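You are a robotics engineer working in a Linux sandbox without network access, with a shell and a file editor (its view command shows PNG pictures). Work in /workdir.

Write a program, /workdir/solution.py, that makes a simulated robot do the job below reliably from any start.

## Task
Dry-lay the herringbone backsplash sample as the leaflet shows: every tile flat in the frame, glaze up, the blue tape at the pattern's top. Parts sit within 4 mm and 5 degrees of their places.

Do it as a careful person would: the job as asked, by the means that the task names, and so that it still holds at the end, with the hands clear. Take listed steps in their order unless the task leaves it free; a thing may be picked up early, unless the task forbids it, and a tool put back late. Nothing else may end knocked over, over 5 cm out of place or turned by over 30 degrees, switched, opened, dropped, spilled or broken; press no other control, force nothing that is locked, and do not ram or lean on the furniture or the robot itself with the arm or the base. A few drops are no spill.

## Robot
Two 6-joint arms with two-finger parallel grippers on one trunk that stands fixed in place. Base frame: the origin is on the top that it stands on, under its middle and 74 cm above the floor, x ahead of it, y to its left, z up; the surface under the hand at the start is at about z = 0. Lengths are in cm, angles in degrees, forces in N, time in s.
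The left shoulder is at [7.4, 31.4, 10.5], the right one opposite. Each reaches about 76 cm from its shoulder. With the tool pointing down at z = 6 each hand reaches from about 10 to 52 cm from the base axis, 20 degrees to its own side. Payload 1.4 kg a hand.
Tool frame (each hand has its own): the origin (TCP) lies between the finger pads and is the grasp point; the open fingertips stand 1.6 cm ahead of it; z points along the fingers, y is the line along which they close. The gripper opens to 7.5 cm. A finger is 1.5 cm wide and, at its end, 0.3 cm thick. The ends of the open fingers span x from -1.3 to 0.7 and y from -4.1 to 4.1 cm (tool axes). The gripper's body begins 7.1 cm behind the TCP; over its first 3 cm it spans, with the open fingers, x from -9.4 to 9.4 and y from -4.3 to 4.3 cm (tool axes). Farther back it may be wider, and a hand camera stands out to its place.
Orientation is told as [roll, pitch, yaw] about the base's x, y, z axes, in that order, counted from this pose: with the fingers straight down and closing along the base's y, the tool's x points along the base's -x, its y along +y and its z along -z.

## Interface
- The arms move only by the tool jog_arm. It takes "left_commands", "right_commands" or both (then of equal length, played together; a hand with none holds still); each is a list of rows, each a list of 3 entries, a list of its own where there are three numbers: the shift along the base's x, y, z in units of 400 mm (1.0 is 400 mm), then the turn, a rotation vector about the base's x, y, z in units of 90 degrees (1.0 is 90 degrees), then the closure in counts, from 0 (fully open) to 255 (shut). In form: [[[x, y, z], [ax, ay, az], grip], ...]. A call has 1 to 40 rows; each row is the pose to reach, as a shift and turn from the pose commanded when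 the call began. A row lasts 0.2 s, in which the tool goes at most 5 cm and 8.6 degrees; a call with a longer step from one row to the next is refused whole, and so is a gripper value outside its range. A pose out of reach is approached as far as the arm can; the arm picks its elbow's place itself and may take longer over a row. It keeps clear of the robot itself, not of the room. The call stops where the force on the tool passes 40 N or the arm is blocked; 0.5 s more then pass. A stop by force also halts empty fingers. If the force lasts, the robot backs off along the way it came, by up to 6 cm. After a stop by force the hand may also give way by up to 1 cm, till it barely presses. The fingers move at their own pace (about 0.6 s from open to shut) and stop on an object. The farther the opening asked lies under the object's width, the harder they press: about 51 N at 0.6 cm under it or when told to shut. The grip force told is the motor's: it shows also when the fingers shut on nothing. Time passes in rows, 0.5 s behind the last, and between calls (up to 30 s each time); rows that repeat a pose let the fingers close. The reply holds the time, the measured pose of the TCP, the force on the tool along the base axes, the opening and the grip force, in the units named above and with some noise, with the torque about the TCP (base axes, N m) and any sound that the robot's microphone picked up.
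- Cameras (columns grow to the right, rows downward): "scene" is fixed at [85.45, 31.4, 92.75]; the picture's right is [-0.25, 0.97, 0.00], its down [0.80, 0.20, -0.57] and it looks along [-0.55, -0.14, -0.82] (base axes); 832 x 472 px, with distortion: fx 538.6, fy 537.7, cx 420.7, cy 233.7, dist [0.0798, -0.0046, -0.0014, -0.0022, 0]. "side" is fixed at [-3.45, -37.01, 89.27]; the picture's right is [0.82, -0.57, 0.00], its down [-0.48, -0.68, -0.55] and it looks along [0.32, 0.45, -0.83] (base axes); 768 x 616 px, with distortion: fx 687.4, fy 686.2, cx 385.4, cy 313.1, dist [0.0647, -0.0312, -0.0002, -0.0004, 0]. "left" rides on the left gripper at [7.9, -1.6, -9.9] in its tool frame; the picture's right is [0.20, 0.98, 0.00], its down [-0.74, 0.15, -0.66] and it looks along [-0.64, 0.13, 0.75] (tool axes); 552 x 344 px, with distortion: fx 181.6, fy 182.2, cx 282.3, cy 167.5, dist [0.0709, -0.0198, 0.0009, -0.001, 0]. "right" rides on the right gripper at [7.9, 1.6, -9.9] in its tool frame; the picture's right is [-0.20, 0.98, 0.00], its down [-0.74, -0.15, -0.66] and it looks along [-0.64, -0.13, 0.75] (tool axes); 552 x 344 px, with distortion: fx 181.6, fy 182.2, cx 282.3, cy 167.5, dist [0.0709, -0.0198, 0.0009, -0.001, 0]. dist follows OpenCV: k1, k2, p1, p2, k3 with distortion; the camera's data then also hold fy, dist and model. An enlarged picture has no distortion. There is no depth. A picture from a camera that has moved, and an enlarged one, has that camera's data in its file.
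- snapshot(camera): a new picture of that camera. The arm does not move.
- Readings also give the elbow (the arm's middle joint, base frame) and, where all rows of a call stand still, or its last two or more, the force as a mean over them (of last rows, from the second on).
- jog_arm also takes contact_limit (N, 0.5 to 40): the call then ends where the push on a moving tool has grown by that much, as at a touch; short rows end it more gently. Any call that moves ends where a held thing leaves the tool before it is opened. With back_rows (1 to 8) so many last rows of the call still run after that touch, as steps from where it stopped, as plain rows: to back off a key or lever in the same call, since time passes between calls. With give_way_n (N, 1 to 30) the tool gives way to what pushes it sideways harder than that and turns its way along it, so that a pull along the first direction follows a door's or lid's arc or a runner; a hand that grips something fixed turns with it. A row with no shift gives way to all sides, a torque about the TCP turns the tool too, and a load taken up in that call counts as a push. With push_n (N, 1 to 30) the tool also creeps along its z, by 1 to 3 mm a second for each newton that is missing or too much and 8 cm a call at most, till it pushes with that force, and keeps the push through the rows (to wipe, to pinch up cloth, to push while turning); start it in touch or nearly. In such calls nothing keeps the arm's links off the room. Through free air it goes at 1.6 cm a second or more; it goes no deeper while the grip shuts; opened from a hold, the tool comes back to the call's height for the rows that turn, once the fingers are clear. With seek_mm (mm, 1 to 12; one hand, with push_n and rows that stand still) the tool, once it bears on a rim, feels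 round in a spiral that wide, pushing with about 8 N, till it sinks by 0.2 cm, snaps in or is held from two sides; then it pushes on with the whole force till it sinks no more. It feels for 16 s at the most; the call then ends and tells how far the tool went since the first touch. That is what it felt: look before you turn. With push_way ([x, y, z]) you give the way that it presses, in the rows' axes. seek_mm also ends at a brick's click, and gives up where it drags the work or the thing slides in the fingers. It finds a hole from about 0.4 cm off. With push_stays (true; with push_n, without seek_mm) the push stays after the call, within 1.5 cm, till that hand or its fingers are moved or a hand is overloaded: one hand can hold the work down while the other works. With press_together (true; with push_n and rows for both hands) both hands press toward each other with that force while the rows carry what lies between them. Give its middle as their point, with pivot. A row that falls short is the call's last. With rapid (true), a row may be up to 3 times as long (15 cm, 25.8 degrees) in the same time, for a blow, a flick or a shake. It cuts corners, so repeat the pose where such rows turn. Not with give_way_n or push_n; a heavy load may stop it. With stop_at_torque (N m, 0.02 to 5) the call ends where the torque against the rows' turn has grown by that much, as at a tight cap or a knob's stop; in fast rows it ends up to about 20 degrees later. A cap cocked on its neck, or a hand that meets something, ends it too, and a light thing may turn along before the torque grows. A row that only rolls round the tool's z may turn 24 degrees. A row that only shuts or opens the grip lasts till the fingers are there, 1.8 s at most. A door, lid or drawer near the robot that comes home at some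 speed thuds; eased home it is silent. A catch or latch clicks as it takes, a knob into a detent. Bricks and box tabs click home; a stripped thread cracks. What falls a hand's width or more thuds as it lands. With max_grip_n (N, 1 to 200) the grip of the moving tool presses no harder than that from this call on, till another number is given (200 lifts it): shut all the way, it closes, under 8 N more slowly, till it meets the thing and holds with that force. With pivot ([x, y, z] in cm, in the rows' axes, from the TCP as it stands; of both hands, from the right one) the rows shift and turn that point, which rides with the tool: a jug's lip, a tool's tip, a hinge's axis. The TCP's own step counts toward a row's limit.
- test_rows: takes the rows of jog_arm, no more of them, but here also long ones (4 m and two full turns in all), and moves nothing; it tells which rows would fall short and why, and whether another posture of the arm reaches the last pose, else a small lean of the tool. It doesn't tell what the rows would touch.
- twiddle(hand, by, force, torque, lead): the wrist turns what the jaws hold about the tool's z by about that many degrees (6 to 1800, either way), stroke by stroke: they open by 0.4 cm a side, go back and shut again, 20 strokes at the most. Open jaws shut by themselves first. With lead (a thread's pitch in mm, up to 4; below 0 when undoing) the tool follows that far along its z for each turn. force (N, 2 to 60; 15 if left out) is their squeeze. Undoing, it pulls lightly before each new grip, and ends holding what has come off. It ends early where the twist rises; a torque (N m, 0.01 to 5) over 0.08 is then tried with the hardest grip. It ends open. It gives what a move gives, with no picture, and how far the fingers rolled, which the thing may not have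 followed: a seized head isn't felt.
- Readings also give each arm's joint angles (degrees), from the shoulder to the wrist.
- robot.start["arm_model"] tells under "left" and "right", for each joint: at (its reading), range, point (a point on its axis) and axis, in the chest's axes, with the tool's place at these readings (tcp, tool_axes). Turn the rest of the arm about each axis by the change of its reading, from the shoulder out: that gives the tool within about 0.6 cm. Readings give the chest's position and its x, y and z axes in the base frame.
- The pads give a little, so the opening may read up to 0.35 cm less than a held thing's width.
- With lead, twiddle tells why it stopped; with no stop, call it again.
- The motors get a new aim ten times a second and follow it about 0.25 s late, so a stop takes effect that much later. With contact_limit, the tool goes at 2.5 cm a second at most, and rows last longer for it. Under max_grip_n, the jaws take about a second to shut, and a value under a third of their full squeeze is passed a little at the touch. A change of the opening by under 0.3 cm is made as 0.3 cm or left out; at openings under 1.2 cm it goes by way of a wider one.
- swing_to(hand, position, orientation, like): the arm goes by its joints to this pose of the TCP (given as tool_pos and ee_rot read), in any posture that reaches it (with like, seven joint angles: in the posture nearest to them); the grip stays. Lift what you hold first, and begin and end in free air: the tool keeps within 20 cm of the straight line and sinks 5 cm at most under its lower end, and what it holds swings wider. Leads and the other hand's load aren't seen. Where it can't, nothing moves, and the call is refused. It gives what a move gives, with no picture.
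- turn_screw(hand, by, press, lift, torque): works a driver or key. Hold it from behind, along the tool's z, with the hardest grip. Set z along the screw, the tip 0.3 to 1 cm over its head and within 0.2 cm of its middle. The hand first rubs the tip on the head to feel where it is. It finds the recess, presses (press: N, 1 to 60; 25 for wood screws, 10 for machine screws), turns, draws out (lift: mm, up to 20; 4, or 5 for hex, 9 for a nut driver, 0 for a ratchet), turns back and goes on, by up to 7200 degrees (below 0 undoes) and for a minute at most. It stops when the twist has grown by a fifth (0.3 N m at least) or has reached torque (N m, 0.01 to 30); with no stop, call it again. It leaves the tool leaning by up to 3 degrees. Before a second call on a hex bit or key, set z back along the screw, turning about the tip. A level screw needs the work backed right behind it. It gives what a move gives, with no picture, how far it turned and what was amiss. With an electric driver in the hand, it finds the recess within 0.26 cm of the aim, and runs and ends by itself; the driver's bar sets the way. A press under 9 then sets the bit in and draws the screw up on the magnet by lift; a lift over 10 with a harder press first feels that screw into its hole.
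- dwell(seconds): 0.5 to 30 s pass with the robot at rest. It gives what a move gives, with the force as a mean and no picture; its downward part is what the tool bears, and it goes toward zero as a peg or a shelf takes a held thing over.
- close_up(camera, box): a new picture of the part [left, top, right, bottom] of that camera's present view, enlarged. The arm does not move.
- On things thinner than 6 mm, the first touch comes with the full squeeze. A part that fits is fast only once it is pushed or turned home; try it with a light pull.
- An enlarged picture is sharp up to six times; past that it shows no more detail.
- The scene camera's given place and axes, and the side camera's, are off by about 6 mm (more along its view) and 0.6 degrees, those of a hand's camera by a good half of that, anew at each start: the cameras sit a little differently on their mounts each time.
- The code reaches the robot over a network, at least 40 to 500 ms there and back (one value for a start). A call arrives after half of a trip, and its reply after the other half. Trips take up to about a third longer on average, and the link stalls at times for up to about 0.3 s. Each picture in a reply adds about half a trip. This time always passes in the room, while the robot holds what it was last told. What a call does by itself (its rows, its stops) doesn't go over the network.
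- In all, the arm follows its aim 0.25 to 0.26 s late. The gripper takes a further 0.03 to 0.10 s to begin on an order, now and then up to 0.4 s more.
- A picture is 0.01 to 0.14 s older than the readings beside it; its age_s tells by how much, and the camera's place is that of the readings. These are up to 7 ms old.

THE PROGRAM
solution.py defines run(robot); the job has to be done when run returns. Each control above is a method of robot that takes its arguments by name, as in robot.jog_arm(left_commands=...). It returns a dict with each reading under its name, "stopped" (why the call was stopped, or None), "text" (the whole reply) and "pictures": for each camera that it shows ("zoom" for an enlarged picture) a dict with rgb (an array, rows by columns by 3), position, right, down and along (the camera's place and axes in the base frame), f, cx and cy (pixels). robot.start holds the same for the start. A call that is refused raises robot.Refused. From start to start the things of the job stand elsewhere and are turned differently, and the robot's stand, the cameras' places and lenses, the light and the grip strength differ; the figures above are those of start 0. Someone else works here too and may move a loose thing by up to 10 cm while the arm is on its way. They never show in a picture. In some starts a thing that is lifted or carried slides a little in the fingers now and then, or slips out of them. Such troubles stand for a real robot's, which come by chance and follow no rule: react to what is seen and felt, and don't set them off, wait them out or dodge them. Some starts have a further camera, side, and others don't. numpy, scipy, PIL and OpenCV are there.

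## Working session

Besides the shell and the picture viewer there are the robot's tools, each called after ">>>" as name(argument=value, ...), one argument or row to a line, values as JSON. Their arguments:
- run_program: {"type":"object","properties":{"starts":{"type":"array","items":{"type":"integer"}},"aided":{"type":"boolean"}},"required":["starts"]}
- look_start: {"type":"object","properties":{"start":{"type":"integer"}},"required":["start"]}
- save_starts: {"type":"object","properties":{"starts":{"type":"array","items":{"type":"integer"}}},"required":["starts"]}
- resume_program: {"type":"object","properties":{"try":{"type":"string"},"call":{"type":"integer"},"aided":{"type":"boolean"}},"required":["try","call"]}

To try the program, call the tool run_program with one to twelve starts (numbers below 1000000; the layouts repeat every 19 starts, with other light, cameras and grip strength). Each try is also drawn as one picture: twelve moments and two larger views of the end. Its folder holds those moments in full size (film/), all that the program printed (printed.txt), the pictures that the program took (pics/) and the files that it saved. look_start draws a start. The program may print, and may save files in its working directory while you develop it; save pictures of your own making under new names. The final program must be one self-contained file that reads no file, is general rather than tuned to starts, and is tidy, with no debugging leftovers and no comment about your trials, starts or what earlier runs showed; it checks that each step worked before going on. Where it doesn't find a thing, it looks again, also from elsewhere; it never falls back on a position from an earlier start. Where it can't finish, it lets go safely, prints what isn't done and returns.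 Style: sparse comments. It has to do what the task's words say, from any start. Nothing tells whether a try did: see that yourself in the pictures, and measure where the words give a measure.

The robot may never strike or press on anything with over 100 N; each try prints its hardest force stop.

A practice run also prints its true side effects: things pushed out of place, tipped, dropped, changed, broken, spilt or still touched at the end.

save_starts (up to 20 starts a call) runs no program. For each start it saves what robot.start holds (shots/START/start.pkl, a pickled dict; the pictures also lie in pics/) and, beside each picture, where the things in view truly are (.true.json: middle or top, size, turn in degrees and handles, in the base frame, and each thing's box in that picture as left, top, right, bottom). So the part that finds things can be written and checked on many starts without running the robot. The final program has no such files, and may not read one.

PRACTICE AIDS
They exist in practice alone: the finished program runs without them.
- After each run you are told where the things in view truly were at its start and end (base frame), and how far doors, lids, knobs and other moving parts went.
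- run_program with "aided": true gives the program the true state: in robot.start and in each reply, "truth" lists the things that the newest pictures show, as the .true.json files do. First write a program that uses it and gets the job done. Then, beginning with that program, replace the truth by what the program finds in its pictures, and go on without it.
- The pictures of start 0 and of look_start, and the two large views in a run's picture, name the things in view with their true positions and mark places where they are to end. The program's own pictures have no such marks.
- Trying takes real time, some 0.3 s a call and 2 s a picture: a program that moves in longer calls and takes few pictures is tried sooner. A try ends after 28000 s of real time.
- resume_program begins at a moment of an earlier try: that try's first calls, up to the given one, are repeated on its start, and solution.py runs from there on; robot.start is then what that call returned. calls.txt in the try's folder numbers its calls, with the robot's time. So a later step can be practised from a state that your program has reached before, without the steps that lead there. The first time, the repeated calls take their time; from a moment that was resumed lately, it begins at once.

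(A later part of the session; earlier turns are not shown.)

View /workdir/viz/z.png

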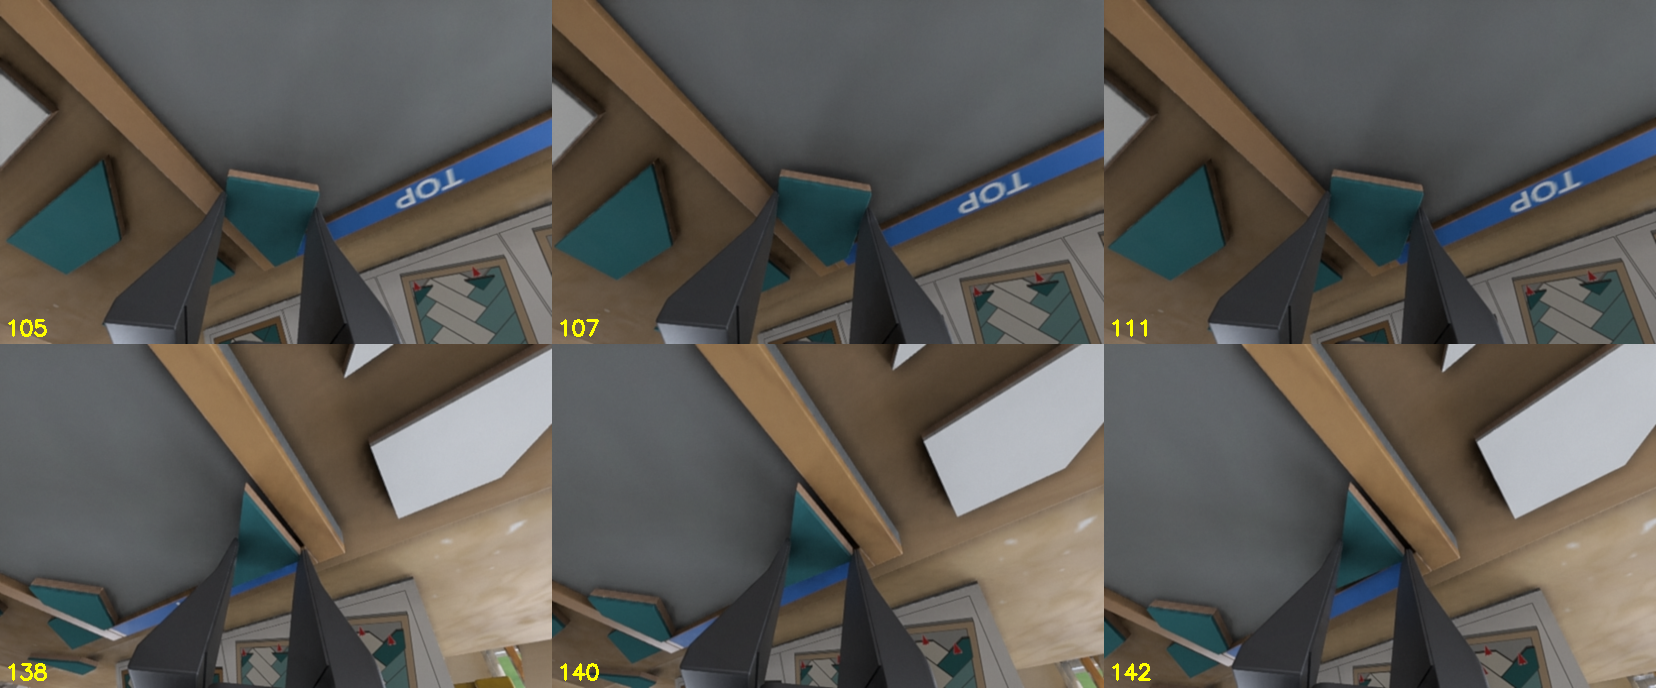

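```bash
cd /workdir && ls && wc -l main.py && sed -n 1,420p main.py
```

```text
a.txt
b.txt
build.sh
cal0.py
cal1.py
cal2.py
cal2b.py
cal3.py
cal3g.py
cal4.py
dev.py
dev2.py
devhook.py
ev_survey.py
few.py
main.py
pics
replay.py
runs
shots
solution.py
start0
t_det.py
t_leaf.py
t_mount.py
t_plan.py
t_reach.py
vis.py
viz
vw.py
1061 main.py
"""Dry-lays the herringbone sample.

The hand cameras survey the bench and calibrate the arms on what they see. Each
tile is pinched by its upper half, steered over its place by sight, sunk between
its neighbours and let go. Lengths are in cm, poses are 4 x 4 matrices.
"""
import copy
import itertools

import cv2
import numpy as np
from scipy.ndimage import gaussian_filter1d
from scipy.optimize import linear_sum_assignment
from scipy.spatial.transform import Rotation

DEG = np.pi / 180
THICK = 1.0
ON_TABLE, ON_BOARD, RIM = 1.0, 1.9, 3.18
LAID = 0.0
OUTER, INNER = (12.52, 14.22), (10.71, 12.45)
TIP = 1.6
PINCH, DEEP = 0.45, 0.7
CARRY, HIGH = 7.6, 12.5
WHOLE, NEAR, FINGERS = (0, 0, 1, 1), (.15, 0, .87, .72), (.32, .17, .72, .57)

# The leaflet's order; corners in half tile diagonals, right and down from the taped side.
PATTERN = [
    ("teal top right corner", [(5.5, 0), (6, 0), (6, 1.5), (5.5, 2), (4.5, 1)]),
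    ("teal top left corner", [(0, 0), (1.5, 0), (0, 1.5)]),
    ("white top triangle", [(3.5, 0), (5.5, 0), (4.5, 1)]),
    ("teal upper right", [(6, 1.5), (6, 3.5), (5.5, 4), (4.5, 3)]),
    ("teal upper left", [(1.5, 0), (2.5, 1), (0, 3.5), (0, 1.5)]),
    ("white top", [(1.5, 0), (3.5, 0), (5.5, 2), (4.5, 3)]),
    ("teal lower right", [(6, 3.5), (6, 5.5), (5.5, 6), (4.5, 5)]),
    ("teal middle left", [(1.5, 2), (2.5, 3), (0, 5.5), (0, 3.5)]),
    ("white upper whole", [(2.5, 1), (5.5, 4), (4.5, 5), (1.5, 2)]),
    ("white bottom", [(2.5, 5), (4.5, 7), (2.5, 7), (1.5, 6)]),
    ("teal lower left", [(1.5, 4), (2.5, 5), (0.5, 7), (0, 7), (0, 5.5)]),
    ("white lower whole", [(2.5, 3), (5.5, 6), (4.5, 7), (1.5, 4)]),
    ("teal bottom triangle", [(1.5, 6), (2.5, 7), (0.5, 7)]),
    ("teal bottom right corner", [(6, 5.5), (6, 7), (4.5, 7)]),
]
# Kinds of edge: weights on a view's shades, bias in pixels, how far the colour runs down the side.
CONTRAST = {"teal": (1, 0, 0, 0, -.2, .2), "white": (0, 1, 0, 0, .12, 0), "tape": (0, 0, 1, 0, -.2, 0),
            "rim": (0, 0, 0, 1, 0, 0), "finger": (0, 0, 0, -1, 0, 0)}


class Trouble(Exception):
    pass


class Missing(Trouble):
    pass


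def note(*what):
    pass


# Geometry

def pose(R=np.eye(3), p=(0, 0, 0)):
    T = np.eye(4)
    T[:3, :3], T[:3, 3] = R, p
    return T


def turn(v):
    return cv2.Rodrigues(np.asarray(v, float))[0]


def planar(x, y, z, yaw=0.):
    return pose(turn([0, 0, yaw]), (x, y, z))


def inv(T):
    return pose(T[:3, :3].T, -T[:3, :3].T @ T[:3, 3])


def apply(T, P):
    return np.asarray(P, float) @ T[:3, :3].T + T[:3, 3]


def nudge(T, x):
    return pose(turn(x[3:]) @ T[:3, :3], T[:3, 3] + x[:3])


def diff(A, B):
    return np.r_[A[:3, 3] - B[:3, 3], Rotation.from_matrix(A[:3, :3] @ B[:3, :3].T).as_rotvec()]


def raised(T, by):
    return pose(T[:3, :3], T[:3, 3] + [0, 0, by])


def yaw_of(T):
    return np.arctan2(T[1, 0], T[0, 0])


def levelled(T, z):
    return planar(T[0, 3], T[1, 3], z, yaw_of(T))


def rigid(axes, p):
    u, _, v = np.linalg.svd(np.array(axes, float).T)
    return pose(u @ v, p)


def wrap(a):
    return (a + np.pi) % (2 * np.pi) - np.pi


def norm(v):
    return np.linalg.norm(v, axis=-1)


def cross(a, b):
    return a[..., [1, 2, 0]] * b[..., [2, 0, 1]] - a[..., [2, 0, 1]] * b[..., [1, 2, 0]]


def inward(P):
    e = np.roll(P, -1, 0) - P
    return np.c_[-e[:, 1], e[:, 0]] / norm(e)[:, None]


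def area_centre(P):
    Q = np.roll(P, -1, 0)
    c = P[:, 0] * Q[:, 1] - P[:, 1] * Q[:, 0]
    return abs(c.sum()) / 2, c @ (P + Q) / (3 * c.sum())


def outside(outline, points):
    """How far points lie outside a convex outline; below zero inside it."""
    n = inward(outline[:, :2])
    return ((outline[:, :2] * n).sum(1) - points[..., :2] @ n.T).max(-1)


def edge(a, b, into, contrast, step=.3, spare=.3):
    """Samples of an edge, as rows of point, inward way, tangent and contrast."""
    a, b = np.array(a, float), np.array(b, float)
    length = norm(b - a)
    at = np.linspace(spare, length - spare, max(3, int(length / step)))[:, None]
    rest = np.r_[into, (b - a) / length, CONTRAST[contrast]]
    return np.c_[a + at * (b - a) / length, np.tile(rest, (len(at), 1))]


DOWN = pose(np.diag([-1., 1, -1]))
HALF_TURN = planar(0, 0, 0, np.pi)
COMPASS = np.c_[np.cos(np.arange(120) * 3 * DEG), np.sin(np.arange(120) * 3 * DEG)]


# The things of the job

class Shape:
    """A tile's glazed face about its centre, and where the fingers go."""

    def __init__(self, colour, outline):
        self.colour = colour
        self.outline = P = np.c_[outline, np.zeros(len(outline))]
        self.solid = np.r_[P, P - [0, 0, THICK]]
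        self.area = area_centre(outline)[0]
        Q, n = np.roll(P, -1, 0), np.c_[inward(outline), np.zeros(len(P))]
        self.edges = np.concatenate([edge(a, b, m, colour) for a, b, m in zip(P, Q, n)])
        reach = (outline @ COMPASS.T).max(0)
        self.reach = np.array([np.roll(reach, i) for i in range(len(reach))])
        self.turns = [pose(), HALF_TURN] if np.allclose(reach, self.reach[60], atol=.05) else [pose()]
        sides = np.argsort(norm(Q - P))
        across = [i for i in sides if (n @ n[i]).min() < -.99 and np.ptp(P @ n[i]) < 5]
        i = across[0] if across else sides[-1]
        along = np.array([n[i, 1], -n[i, 0], 0])
        self.width = np.ptp(P @ n[i])
        middle = n[i] * (P[i] @ n[i] + self.width / 2)
        middle += along * np.clip(0, P[i] @ along + .8, Q[i] @ along - .8)
        self.pinch = pose(np.c_[-along, n[i], [0, 0, -1]], middle)

    def grasps(self, depth, pitch=0, roll=0):
        """Tool poses in the tile's axes; pitch turns the fingers about their closing line."""
        lean = pose(turn([0, -pitch * DEG, 0]) @ turn([roll * DEG, 0, 0])) @ pose(p=(0, 0, -TIP))
        return [raised(self.pinch @ half, .3 * np.sin(pitch * DEG) - depth) @ lean for half in (pose(), HALF_TURN)]


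class Place:
    """A tile's place in the frame's axes."""

    def __init__(self, name, corners, shapes):
        unit = 5 / np.sqrt(2)
        P = np.array([((u - 3) * unit, (3.5 - v) * unit) for u, v in corners[::-1]])
        n = inward(P)
        lines = (n * P).sum(1) + np.where(np.abs(n).max(1) > .9, .06, .1)
        P = np.array([np.linalg.solve(n[[i - 1, i]], lines[[i - 1, i]]) for i in range(len(P))])
        centre = area_centre(P)[1]
        self.name, self.tile = name, None
        new = Shape(name.split()[0], P - centre)
        for shape, i in itertools.product(shapes + [new], (0, 60)):
            if shape.colour == new.colour and np.allclose(shape.reach[i], new.reach[0], atol=.03):
                self.shape, self.T = shape, planar(*centre, LAID, i * 3 * DEG)
                break
        if self.shape is new:
            shapes.append(new)


class Body:
    """Something seen by its edges, tied to an expected pose with some slack."""

    def __init__(self, T, edges=None):
        self.edges = edges
        self.expect(T, 3, 3, 30, 30)

    def expect(self, T, xy, z, tilt, yaw):
        self.anchor, self.slack = T, np.array([xy, xy, z, tilt * DEG, tilt * DEG, yaw * DEG])
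        self.T = T


class Tile(Body):
    def __init__(self, shape, T):
        super().__init__(T, shape.edges)
        self.shape = shape

    def corners(self):
        return apply(self.T, self.shape.outline)

    def level(self):
        """The height at which the tile lies flat, or None."""
        z = self.corners()[:, 2]
        return next((h for h in (ON_BOARD, ON_TABLE, RIM + LAID) if np.abs(z - h).max() < .25), None)


def frame_edges():
    (ox, oy), (ix, iy) = OUTER, INNER
    E = [edge((-10, 14.18, .11), (10, 14.18, .11), (0, -1, 0), "tape", .4),
         edge((-10, 12.55, .11), (10, 12.55, .11), (0, 1, 0), "tape", .4),
         edge((-ox, -oy, 0), (ox, -oy, 0), (0, 1, 0), "rim", .4),
         edge((-ix, -iy, 0), (ix, -iy, 0), (0, -1, 0), "rim", .4)]
    for s in (-1, 1):
        E += [edge((s * ox, -oy, 0), (s * ox, oy, 0), (-s, 0, 0), "rim", .4),
              edge((s * ix, -iy, 0), (s * ix, iy, 0), (s, 0, 0), "rim", .4),
              edge((s * 10.04, iy, .05), (s * 10.04, oy, .05), (-s, 0, 0), "tape")]
    return np.concatenate(E)


def rectangle(x, y):
    return np.array([(-x, -y, 0), (x, -y, 0), (x, y, 0), (-x, y, 0)], float)


def finger_edges(gap, camera_y):
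    E = []
    for s in (-1, 1):
        y = s * gap / 2
        E += [edge((.6, y + s * .303, 1.3), (.65, y + s * .677, -.9), (0, -s, 0), "finger", .15, 0),
              edge((.5, y + s * .08, 1.55), (.5, y + s * .2, 1.55), (0, 0, -1), "finger", .025, 0)]
        if s * (y - camera_y) > 1:
            E.append(edge((-.96, y, .9), (-2.84, y, -1.6), (1, 0, 0), "finger", .2, 0))
    return np.concatenate(E)


HAND = np.array([(x, s * y, z) for s in (-1, 1) for x, y, z in
                 ((-9.4, 4.3, -7.1), (-4.5, 6, -6), (1.5, 6, -6), (10, 3.5, -8.5), (-9.4, 4.3, -20))])


def hand_solids(gap):
    solids = [list(itertools.product((-6, 0), (-6, 6), (-6.2, -9)))]
    for s in (-1, 1):
        tip, waist, root = ([(x, s * (gap / 2 + y), z) for x in xs for y in (0, thick)]
                            for z, xs, thick in ((1.6, (-.55, .7), .3), (-1.6, (-2.9, .7), .8),
                                                 (-6, (-4.5, 1.3), 2.5)))
        solids += [tip + waist, waist + root]
    return [np.array(P, float) for P in solids]


# Seeing

class View:
    """A picture from a hand's camera, which is at T."""

    def __init__(self, arm, picture):
        self.arm, self.rgb = arm, picture["rgb"].astype(np.float32)
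        r, g, b = cv2.split(self.rgb / np.median(self.rgb[:len(self.rgb) // 2, :, 1]))
        R, G, B = r ** 2.2, g ** 2.2, b ** 2.2
        self.shades = cv2.merge([80 * (g - r), 48 * B, 42 * (B - R), 48 * R + 24 * G])
        self.size = np.array(self.rgb.shape[1::-1])
        self.f, self.centre = picture["f"], np.array([picture["cx"], picture["cy"]]) - .6
        told = rigid([picture[k] for k in ("right", "down", "along")], picture["position"])
        self.q, self.play, self.gap = arm.joints(told @ inv(arm.told_mount)), arm.play, arm.gap
        self.T = arm.camera(self.q, self.play)
        self.slack = 1
        self.hand = self.cover(inv(arm.mount), hand_solids(arm.gap), .02)
        self.found = None

    def project(self, P):
        return P[..., :2] / np.maximum(P[..., 2:], .1) * self.f + self.centre

    def pixels(self, points):
        return self.project(apply(inv(self.T), points))

    def on_plane(self, uv, z):
        rays = np.c_[(uv - self.centre) / self.f, np.ones(len(uv))] @ self.T[:3, :3].T
        return self.T[:3, 3] + rays * (z - self.T[2, 3]) / np.minimum(rays[:, 2:], -.05)

    def cover(self, T, solids, margin):
        """Mask of convex solids that T takes to the camera's axes."""
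        mask = np.zeros(self.rgb.shape[:2], np.uint8)
        for P in solids:
            hull = cv2.convexHull(self.project(apply(T, P)).astype(np.int32))
            cv2.fillConvexPoly(mask, hull, 1)
            cv2.polylines(mask, [hull], True, 1, int(2 * margin * self.f))
        return mask

    def shows(self, uv, hidden, border=5):
        u, v = np.clip(uv, 0, self.size - 1).astype(int).T
        return (uv >= border).all(1) & (uv < self.size - border).all(1) & (hidden[v, u] == 0)

    def blobs(self):
        """Whole, convex patches of glaze colour."""
        if self.found is None:
            r, g, b = cv2.split(cv2.GaussianBlur(self.rgb, (0, 0), .7))
            teal = np.where(b - g < .6 * (g - r) + 6, (g - r) / (g + r + 30), 0)
            white = np.where(np.abs(r - b) < .3 * g, b, 0)
            found = list(self.patches("teal", teal, g - r, (.03, .06, .1, .15, .2)))
            found += self.patches("white", white, b, (70, 85, 100, 115, 135, 155, 180, 205, 230))
            self.found = []
            for blob in sorted(found, key=lambda blob: -blob.sharpness):
                if all(norm(blob.middle - other.middle) > 2 for other in self.found):
                    self.found.append(blob)
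        return self.found

    def patches(self, colour, strength, shade, levels):
        slope = np.hypot(*np.gradient(shade))
        for level in levels:
            mask = ((strength > level) & (self.hand == 0)).astype(np.uint8)
            for contour in cv2.findContours(mask, cv2.RETR_EXTERNAL, cv2.CHAIN_APPROX_NONE)[0]:
                area = cv2.contourArea(contour)
                if area < 30 or area < .85 * cv2.contourArea(cv2.convexHull(contour)):
                    continue
                rim = contour[:, 0]
                grown = (rim[:, None] + [(1, 0), (-1, 0), (0, 1), (0, -1)]).reshape(-1, 2)
                if self.shows(grown, self.hand, 0).all():
                    hull = cv2.convexHull(((grown + np.repeat(rim, 4, 0)) / 2).astype(np.float32))
                    blob = Blob(self, colour, hull[:, 0].astype(float), np.percentile(slope[rim[:, 1], rim[:, 0]], 30))
                    if 4 < blob.area < 100 and blob.range < 42 and blob.sharpness > 3.5:
                        yield blob


class Blob:
    def __init__(self, view, colour, hull, sharpness):
        self.view, self.colour, self.hull, self.sharpness = view, colour, hull, sharpness
        self.area, self.middle = area_centre(view.on_plane(hull, ON_BOARD))
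        self.pixel = view.pixels(self.middle[None])
        self.range = norm(self.middle - view.T[:3, 3])

    def miss(self, T):
        return norm(self.view.on_plane(self.pixel, T[2, 3])[0] - T[:3, 3])


class Marks:
    """Points of a body, each of which should fall on a line in a view."""

    def __init__(self, view, body, points, pixels, normals, noise, looked=0):
        self.view, self.body, self.points, self.pixels = view, body, points, pixels
        self.normals, self.noise, self.looked = normals, noise, looked

    def errors(self):
        seen = self.view.pixels(apply(self.body.T, self.points))
        return ((seen - self.pixels) * self.normals).sum(1)

    def slopes(self):
        """The errors' change as the body, then the camera, shifts and turns."""
        C, n = self.view.T, self.normals
        world = apply(self.body.T, self.points)
        P = apply(inv(C), world)
        g = np.c_[n, -(n * P[:, :2]).sum(1) / P[:, 2]] * self.view.f / P[:, 2:] @ C[:3, :3].T
        return np.hstack([g, cross(world - self.body.T[:3, 3], g), -g, cross(g, world - C[:3, 3])])


def centre_marks(blob, body):
    return Marks(blob.view, body, np.zeros((2, 3)), blob.pixel, np.eye(2), 1.)


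def hull_marks(blob, tile):
    ways = COMPASS[::5]
    corners = (blob.view.pixels(tile.corners()) @ ways.T).argmax(0)
    return Marks(blob.view, tile, tile.shape.outline[corners], blob.hull[(blob.hull @ ways.T).argmax(0)], ways, 4.)


def edge_marks(view, body, reach, hidden=None, edges=None):
    """Looks for the body's edges within reach (cm) of where they are expected."""
    E = body.edges if edges is None else edges
    T = inv(view.T) @ body.T
    eye = inv(T)[:3, 3] - E[:, :3]
    side_on = np.clip(-(eye * E[:, 3:6]).sum(1) / norm(eye), 0, 1)
    E = np.c_[E[:, :2], E[:, 2] - E[:, 14] * (side_on > 0), E[:, 3:14], 1 + side_on]
    P = apply(T, E[:, :3])
    uv = view.project(P)
    keep = (P[:, 2] > 3) & (norm(P) < 38) & view.shows(uv, view.hand if hidden is None else hidden)
    if keep.sum() < 5:
        return []
    E, P, uv = E[keep], P[keep], uv[keep]
    along = view.project(apply(T, E[:, :3] + .01 * E[:, 6:9])) - uv
    along /= norm(along)[:, None]
    n = along[:, ::-1] * [-1, 1]
    n *= np.sign(((view.project(apply(T, E[:, :3] + .01 * E[:, 3:6])) - uv) * n).sum(1))[:, None]
    reach = max(2., reach * view.f / np.median(P[:, 2]))
    s = np.arange(-reach - 3, reach + 3.01, .5)
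    profile = 0
    for k in (-1.5, -.5, .5, 1.5):
        grid = ((uv + k * along)[:, None] + s[:, None] * n[:, None]).astype(np.float32)
        profile += cv2.remap(view.shades, grid, None, cv2.INTER_LINEAR, borderMode=cv2.BORDER_REPLICATE)
    rise = gaussian_filter1d((profile * E[:, None, 9:13]).sum(2) / 2, 1.4, order=1, mode="nearest")
    score = np.zeros_like(rise)
    mid = rise[:, 6:-6]
    score[:, 6:-6] = mid * (mid >= rise[:, 5:-7]) * (mid > rise[:, 7:-5])
    score *= np.exp(-.35 * (s / reach) ** 2)
    i, j = np.arange(len(E)), np.clip(score.argmax(1), 1, len(s) - 2)
    a, b, c = rise[i, j - 1], rise[i, j], rise[i, j + 1]
    offset = s[j] + .25 * (a - c) / np.minimum(a - 2 * b + c, -1e-6) + E[:, 13]
    good = score[i, j] > 4
    return [Marks(view, body, E[good, :3], (uv + offset[:, None] * n)[good], n[good], E[good, 14], len(E))]


def agreement(marks, body=None):
    """The share of the edge points looked for that were found in place."""
```

```bash
cd /workdir && sed -n 420,800p main.py
```

```text
    """The share of the edge points looked for that were found in place."""
    marks = [m for m in marks if body in (None, m.body)]
    return sum((np.abs(m.errors()) < m.noise).sum() for m in marks) / max(10, sum(m.looked for m in marks))


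def adjust(marks, bodies=(), views=(), arms=(), steps=2, outlier=.6):
    """Robust least squares over the poses of bodies and views and the arms' faults."""
    at, size = {}, 0
    for item in (*bodies, *views, *arms):
        at[item] = np.arange(size, size + (len(item.faults) if item in arms else 6))
        size = at[item][-1] + 1
    ties = [(view, view.arm.sureness(view.q) / view.slack ** 2,
             view.arm.leverage(view.q, view.play) if arms else None) for view in views]
    idle = np.arange(size, size + 6)
    for _ in range(steps):
        H, b = np.zeros((size + 6, size + 6)), np.zeros(size + 6)

        def add(index, J, weighted, r):
            H[np.ix_(index, index)] += weighted @ J
            b[index] -= weighted @ r

        for m in marks:
            r, J = m.errors(), m.slopes()
            w = 1 / (m.noise ** 2 + (r / outlier) ** 2)
            add(np.r_[at.get(m.body, idle), at.get(m.view, idle)], J, J.T * w, r)
        for body in bodies:
            add(at[body], np.eye(6), np.diag(body.slack ** -2.), diff(body.T, body.anchor))
        for view, W, lever in ties:
            index, J = at[view], np.eye(6)
            if arms:
                index, J = np.r_[index, at[view.arm]], np.c_[J, -lever]
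            add(index, J, J.T @ W, diff(view.T, view.arm.camera(view.q, view.play)))
        for arm in arms:
            add(at[arm], np.eye(len(arm.faults)), np.diag(arm.SPREAD ** -2.), arm.faults)
        x = np.linalg.solve(H[:size, :size], b[:size])
        for item in (*bodies, *views):
            item.T = nudge(item.T, x[at[item]])
        for arm in arms:
            arm.faults = arm.faults + x[at[arm]]


def fit_edges(views, bodies, reaches, free=False, arms=()):
    for reach in reaches:
        marks = [m for view in views for body in bodies for m in edge_marks(view, body, reach)]
        adjust(marks, bodies, views if free else (), arms, outlier=max(.6, 5 * reach))
    return marks


def settle(tile, views, free=False):
    """Fits a loose tile, as lying flat where it nearly does."""
    tile.expect(tile.T, 1, .5, 10, 10)
    marks = fit_edges(views, [tile], (.4, .2, .1), free)
    if tile.level():
        tile.expect(levelled(tile.T, tile.level()), 1, .03, .15, 10)
        marks = fit_edges(views, [tile], (.15, .1), free)
    return agreement(marks)


def gather(views, radius, known=()):
    """Groups the views' blobs by the spot that they show."""
    spots = [Body(spot.T) for spot in known]
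    for spot, old in zip(spots, known):
        spot.colour, spot.blobs = old.colour, []
    for blob in sorted((blob for view in views for blob in view.blobs()), key=lambda blob: blob.range):
        near = [(blob.miss(spot.T), i) for i, spot in enumerate(spots)
                if spot.colour == blob.colour and all(b.view is not blob.view for b in spot.blobs)]
        if near and min(near)[0] < radius:
            spots[min(near)[1]].blobs.append(blob)
        else:
            spots.append(Body(pose(p=blob.view.on_plane(blob.pixel, ON_BOARD)[0])))
            spots[-1].colour, spots[-1].blobs = blob.colour, [blob]
    return [spot for spot in spots if spot.blobs]


def match(shape, blobs, z):
    """The shape's best pose for these blobs, and how far (cm) their outlines miss it."""
    steep = max(blobs, key=lambda blob: (blob.view.T[2, 3] - z) / blob.range)
    P = steep.view.on_plane(steep.hull, z)
    middle = area_centre(P)[1]
    misfit = np.sqrt(((shape.reach - ((P - middle)[:, :2] @ COMPASS.T).max(0)) ** 2).mean(1))
    dips = np.nonzero((misfit <= np.roll(misfit, 1)) & (misfit < np.roll(misfit, -1)))[0]
    best = (9., None)
    for i in sorted(dips, key=lambda i: misfit[i])[:3]:
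        if misfit[i] < min(1.2, misfit.min() + .25):
            tile = Tile(shape, planar(*middle, i * 3 * DEG))
            tile.expect(tile.T, 3, .7, 15, 30)
            for _ in range(5):
                marks = [hull_marks(blob, tile) for blob in blobs]
                adjust(marks, [tile], steps=1, outlier=1)
            misses = [np.sqrt((m.errors() ** 2).mean()) * b.range / b.view.f for m, b in zip(marks, blobs)]
            if .2 < tile.T[2, 3] < 5 and tile.T[2, 2] > .7:
                best = min(best, (np.median(misses), tile), key=lambda found: found[0])
    return best


def identify(spots, shapes):
    """One tile or None for each of the shapes."""
    fits = {}
    for spot, shape in itertools.product(spots, set(shapes)):
        blobs = spot.blobs[:5]
        if spot.colour == shape.colour and .55 < np.median([b.area for b in blobs]) / shape.area < 1.6:
            miss, tile = match(shape, blobs, spot.T[2, 3])
            if miss < .4:
                share = settle(tile, [blob.view for blob in blobs])
                fits[spot, shape] = (miss + .3 * (1 - share) + .15 / len(blobs), tile)
    costs = [[fits.get((spot, shape), (9,))[0] for spot in spots] + [.6] * len(shapes) for shape in shapes]
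    return [fits[spots[j], shapes[i]][1] if j < len(spots) else None
            for i, j in zip(*linear_sum_assignment(costs))]


def find_frame(views):
    """Finds the blue tape in a plan view, then the rim on one side of it."""
    cell = .3
    x, y = np.meshgrid(np.arange(0, 70, cell), np.arange(-70, 70, cell), indexing="ij")
    grid = np.c_[x.ravel(), y.ravel(), np.full(x.size, RIM)]
    votes, total = np.zeros(x.size), np.full(x.size, .3)
    for view in views:
        uv = view.pixels(grid)
        seen = np.nonzero(view.shows(uv, view.hand) & (norm(grid - view.T[:3, 3]) < 42))[0]
        r, g, b = view.rgb[tuple(uv[seen, ::-1].round().astype(int).T)].T
        votes[seen] += (b - g > .3 * (b - r)) & (b - r > .15 * (b + r + 30))
        total[seen] += 1
    blue = (votes / total > .4).reshape(x.shape).astype(np.uint8)
    blue = cv2.morphologyEx(blue, cv2.MORPH_CLOSE, np.ones((7, 7)))
    best = (100, None)
    for contour in cv2.findContours(blue, cv2.RETR_EXTERNAL, cv2.CHAIN_APPROX_SIMPLE)[0]:
        box = cv2.boxPoints(cv2.minAreaRect(contour))[:, ::-1] * cell + [0, -70]
        short, long = sorted([box[1] - box[0], box[2] - box[1]], key=norm)
        if 16 < norm(long) < 24 and norm(short) < 4:
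            for way in (long, -long):
                T = planar(*box.mean(0), RIM, np.arctan2(way[1], way[0])) @ planar(0, -13.35, 0)
                frame = Body(T, frame_edges())
                frame.expect(T, 2, .01, .01, 5)
                marks = fit_edges(views, [frame], (1, .6, .4, .3))
                count = sum((np.abs(m.errors()) < 2).sum() for m in marks)
                note("frame", frame.T[:2, 3], count, sum(m.looked for m in marks))
                if count > .4 * sum(m.looked for m in marks):
                    best = max(best, (count, frame), key=lambda found: found[0])
    return best[1]


# Moving

def closure(gap):
    return int(np.clip(round(255 * (1 - gap / 7.5)), 0, 255))


class Arm:
    """An arm and a model of how its true pose differs from its readings."""

    JOINTS = [0, 1, 3, 4, 5, 6]
    # Joint zeros, sag, play, the stand's shift and tilt, the camera's seat.
    SPREAD = np.r_[np.array([1, 1, 1, 3, 2, 4, 1, 1, 1, 1.5, .05, .05]) * DEG,
                   1, .5, .5, np.array([1, 1, .5]) * DEG, .35, .35, .35, np.full(3, .4 * DEG)]

    def __init__(self, robot, side):
        self.robot, self.side, self.out = robot, side, 1 if side == "left" else -1
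        start = robot.start
        model, chest = start["arm_model"][side], np.array([0, 0, start["chest position"][2]])
        self.zero, self.limits = (np.radians(model[k])[self.JOINTS] for k in ("at", "range"))
        axes = np.array(model["axis"], float)[self.JOINTS]
        self.axes, self.points = axes / norm(axes)[:, None], np.array(model["point"])[self.JOINTS] + chest
        self.home, self.foot = rigid(model["tool_axes"], model["tcp"] + chest), self.points[0, :2]
        self.size = np.tile(start["pictures"][side]["rgb"].shape[1::-1], 2)
        s = self.out
        self.told_mount = rigid([(.2028 * s, .9792, 0), (-.7388, .1531 * s, -.6564), (-.6427, .1332 * s, .7544)],
                                (7.9, -1.65 * s, -9.95))
        self.mount = self.told_mount
        self.faults, self.play = np.zeros(len(self.SPREAD)), np.zeros(6)
        self.q = np.radians(start[side + "_joint angles"])[self.JOINTS]
        self.closure, self.obstacles = 0, None
        self.take(start)

    def take(self, reply):
        R = Rotation.from_euler("xyz", reply[self.side + "_ee_rot"], degrees=True).as_matrix()
        self.read = pose(R, reply[self.side + "_tool_pos"]) @ DOWN
        before, self.q = self.q, np.radians(reply[self.side + "_joint angles"])[self.JOINTS]
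        self.q = self.joints(self.read)
        self.play = np.clip(self.play + (self.q - before) / (.15 * DEG), -1, 1)
        self.gap, self.squeeze = reply[self.side + "_finger_gap"], reply[self.side + "_grasp_force"]
        self.stopped = reply["stopped"]

    def chain(self, q):
        G, axes, points = np.eye(4), [], []
        for axis, point, angle in zip(self.axes, self.points, q - self.zero):
            axes.append(G[:3, :3] @ axis)
            points.append(apply(G, point))
            R = turn(axis * angle)
            G = G @ pose(R, point - R @ point)
        return G @ self.home, np.array(axes), np.array(points)

    def jacobian(self, q, offset=np.eye(4)):
        T, axes, points = self.chain(q)
        return T, np.vstack([cross(axes, (T @ offset)[:3, 3] - points).T, axes.T])

    def joints(self, read):
        q = self.q
        for _ in range(3):
            T, J = self.jacobian(q)
            q = q + np.linalg.solve(J, diff(read, T))
        return q

    def camera(self, q, play, faults=None):
        x = self.faults if faults is None else faults
        T, axes, points = self.chain(q)
        hand = (T[:3, 3] + points[4]) / 2
        loads = cross(np.array([points[2], hand, hand, hand]) - points[[1, 1, 2, 3]], np.array([0, 0, -1 / 30]))
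        sag = (loads * axes[[1, 1, 2, 3]]).sum(1) * x[6:10]
        q = q + x[:6] + [(x[10] - .1 * DEG) * play[0], sag[0] + sag[1], sag[2], sag[3], x[11] * play[4], 0]
        return pose(turn(x[15:18]), x[12:15]) @ self.chain(q)[0] @ self.told_mount @ pose(turn(x[21:]), x[18:21])

    def leverage(self, q, play):
        T = self.camera(q, play)
        return np.array([diff(self.camera(q, play, self.faults + step), T) / 1e-4
                         for step in np.eye(len(self.faults)) * 1e-4]).T

    def sureness(self, q):
        J = self.jacobian(q, self.told_mount)[1] * .06 * DEG
        return np.linalg.inv(J @ J.T + np.diag([.02] * 3 + [.03 * DEG] * 3) ** 2)

    def tool(self, q=None):
        return self.camera(self.q if q is None else q, self.play) @ inv(self.mount)

    def solve(self, T):
        """The joint readings that put the fingers at T, or None out of reach."""
        wrist = apply(T, (-4.5, 0, -16.6))[:2] - self.foot
        bearing = np.arctan2(wrist[1], wrist[0])
        q = np.array([-bearing * self.out, .6, 1.4, 1.1, np.pi / 2, wrap(yaw_of(T @ DOWN) - bearing) * self.out])
        for _ in range(15):
            step = np.linalg.solve(self.jacobian(q)[1], diff(T, self.tool(q)))
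            q = q + step / max(1, np.abs(step).max() / .5)
            if np.abs(step).max() < 3e-4:
                return q
        return None

    def can(self, T, margin=3):
        q = self.solve(T)
        if q is None or q[2] < 14 * DEG:
            return False
        return (np.minimum(q - self.limits[:, 0], self.limits[:, 1] - q) > margin * DEG).all() and self.clear(T)

    def eased(self, T):
        """T, leant outward as far as the reach demands."""
        out = np.r_[T[:2, 3] - self.foot, 0]
        axis = cross(out / norm(out), np.array([0, 0, 1.]))
        for lean in range(0, 30, 2):
            leant = nudge(T, np.r_[0, 0, 0, axis * lean * DEG])
            q = self.solve(leant)
            if q is not None and q[2] > 14 * DEG and q[3] < self.limits[3, 1] - 2 * DEG:
                return leant
        raise Trouble("a pose is out of reach")

    def as_modelled(self, view, T):
        """A pose seen in a fitted view, shifted by what the model misses there."""
        return self.camera(view.q, view.play) @ inv(view.T) @ T

    def clear(self, T):
        return self.obstacles is None or self.obstacles(T)

    def at(self, bearing, radius, heading, z=HIGH):
        """A pose with the fingers down; angles count outward, heading from the bearing."""
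        a = bearing * self.out * DEG
        return planar(*self.foot + radius * np.array([np.cos(a), np.sin(a)]), z, a + heading * self.out * DEG) @ DOWN

    def play_rows(self, reads, **options):
        """Runs through poses, given as readings; False where the call was stopped."""
        for first in range(0, len(reads), 20):
            steps = [diff(T, self.read) for T in reads[first:first + 20]]
            rows = [[(s[:3] / 40).tolist(), (s[3:] / (90 * DEG)).tolist(), self.closure] for s in steps]
            self.take(self.robot.jog_arm(**{self.side + "_commands": rows}, **options))
            if self.stopped:
                return False
            if first + 20 < len(reads):
                self.read = reads[first + 19]
        return True

    def line(self, start, end, stride):
        d = diff(end, start)
        n = int(max(norm(d[:3]) / stride, norm(d[3:]) / (7.5 * DEG))) + 1
        return [nudge(start, d * (i + 1) / n) for i in range(n)]

    def move(self, T, within=None, stride=2., **options):
        """Goes straight to T, and again while it is not within that many cm."""
        goal = self.chain(self.solve(self.eased(T)))[0]
        for _ in range(4):
            if not self.play_rows(self.line(self.read, goal, stride) + [goal], **options):
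                return False
            miss = diff(goal, self.read)
            if within is None or norm(miss[:3]) + 5 * norm(miss[3:]) < within:
                break
        return True

    def sweep(self, a, b):
        """Joint readings from a to b, with the fingers' height changing evenly."""
        za, zb = self.tool(a)[2, 3], self.tool(b)[2, 3]
        path = []
        for k in np.linspace(0, 1, int(np.abs(b - a).max() / (12 * DEG)) + 3)[1:]:
            T = self.tool(a + k * (b - a))
            path.append(self.solve(self.eased(raised(T, za + k * (zb - za) - T[2, 3]))))
        return path

    def travel(self, T, height=CARRY):
        """Goes up, over and down to T, drawing the hand in where something is in the way."""
        now = self.tool()
        up, over = (self.solve(self.eased(raised(P, max(0, height - P[2, 3])))) for P in (now, T))
        end = self.solve(self.eased(T))
        routes = [[up, over]]
        for radius in (32, 24):
            drawn = [self.solve(self.at(-q[0] / DEG, radius, np.clip(q[5] / DEG, -60, 60), height))
                     for q in (up, over)]
            routes += [[up, drawn[0], over], [up, drawn[1], over], [up, *drawn, over]]
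        for route in routes:
            path = [q for a, b in zip(route, route[1:]) for q in self.sweep(a, b)]
            if all(self.clear(self.tool(q)) for q in path[:-1]):
                break
        reads = [self.read]
        for q in [up, up] + path + [over, end, end]:
            reads += self.line(reads[-1], self.chain(q)[0], 4)
        return self.play_rows(reads[1:])

    def open(self, gap):
        self.closure = closure(gap)
        return self.play_rows([self.read] * 2)

    def look(self, box=NEAR):
        reply = self.robot.close_up(camera=self.side, box=[int(v) for v in self.size * box])
        return View(self, reply["pictures"]["zoom"])

    def find_fingers(self, views):
        """Fits the camera's seat to the fingers' outlines."""
        hand = Body(inv(self.told_mount))
        edges = [finger_edges(view.gap, self.told_mount[1, 3]) for view in views]
        shades = [cv2.GaussianBlur(view.rgb.sum(2), (0, 0), 1.5) for view in views]

        def contrast(T):
            total = 0
            for view, E, shade in zip(views, edges, shades):
                inner, outer = (np.clip(view.project(apply(T, E[:, :3] + k * E[:, 3:6])), 0, view.size - 1)
                                .round().astype(int) for k in (.12, -.12))
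                total += np.clip(shade[outer[:, 1], outer[:, 0]] - shade[inner[:, 1], inner[:, 0]], -70, 70).sum()
            return total

        span = np.arange(-1.2, 1.21, .12)
        hand.expect(max((nudge(hand.T, np.r_[d, 0, 0, 0]) for d in itertools.product(span, span, (-.6, 0, .6))),
                        key=contrast), 1, 1, .2, .2)
        for view in views:
            view.T = pose()
        for reach in (.2, .1, .06):
            marks = [m for view, E in zip(views, edges) for m in edge_marks(view, hand, reach, 0 * view.hand, E)]
            adjust(marks, [hand])
        self.mount = inv(hand.T)
        note("fingers", self.side, diff(self.mount, self.told_mount), agreement(marks))
        return agreement(marks) > .6


# The job

class Job:
    # Bearing, radius and heading of the hand for the survey.
    INBOARD = [(5, 24, 15), (-5, 31, -30), (-15, 20, 40), (-30, 30, 35), (-45, 40, -5), (-45, 34, -50),
               (-45, 26, -95), (-60, 24, -50), (-25, 22, -10)]
    OUTBOARD = [(15, 28, 20), (35, 32, -45), (40, 36, 5), (50, 25, 10), (60, 24, 95), (72, 24, 40)]

    def __init__(self, robot):
        self.robot = robot
        self.arms = [Arm(robot, side) for side in ("left", "right")]
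        shapes = []
        self.places = [Place(name, corners, shapes) for name, corners in PATTERN]
        self.frame, self.loose, self.busy = None, [], None

    def park(self, arm):
        arm.travel(arm.at(25, 18, 0, 17), HIGH)

    def use(self, arm):
        for other in self.arms:
            if other is not arm and self.busy is not arm:
                self.park(other)
        self.busy = arm

    def tour(self, arm, stops):
        self.use(arm)
```

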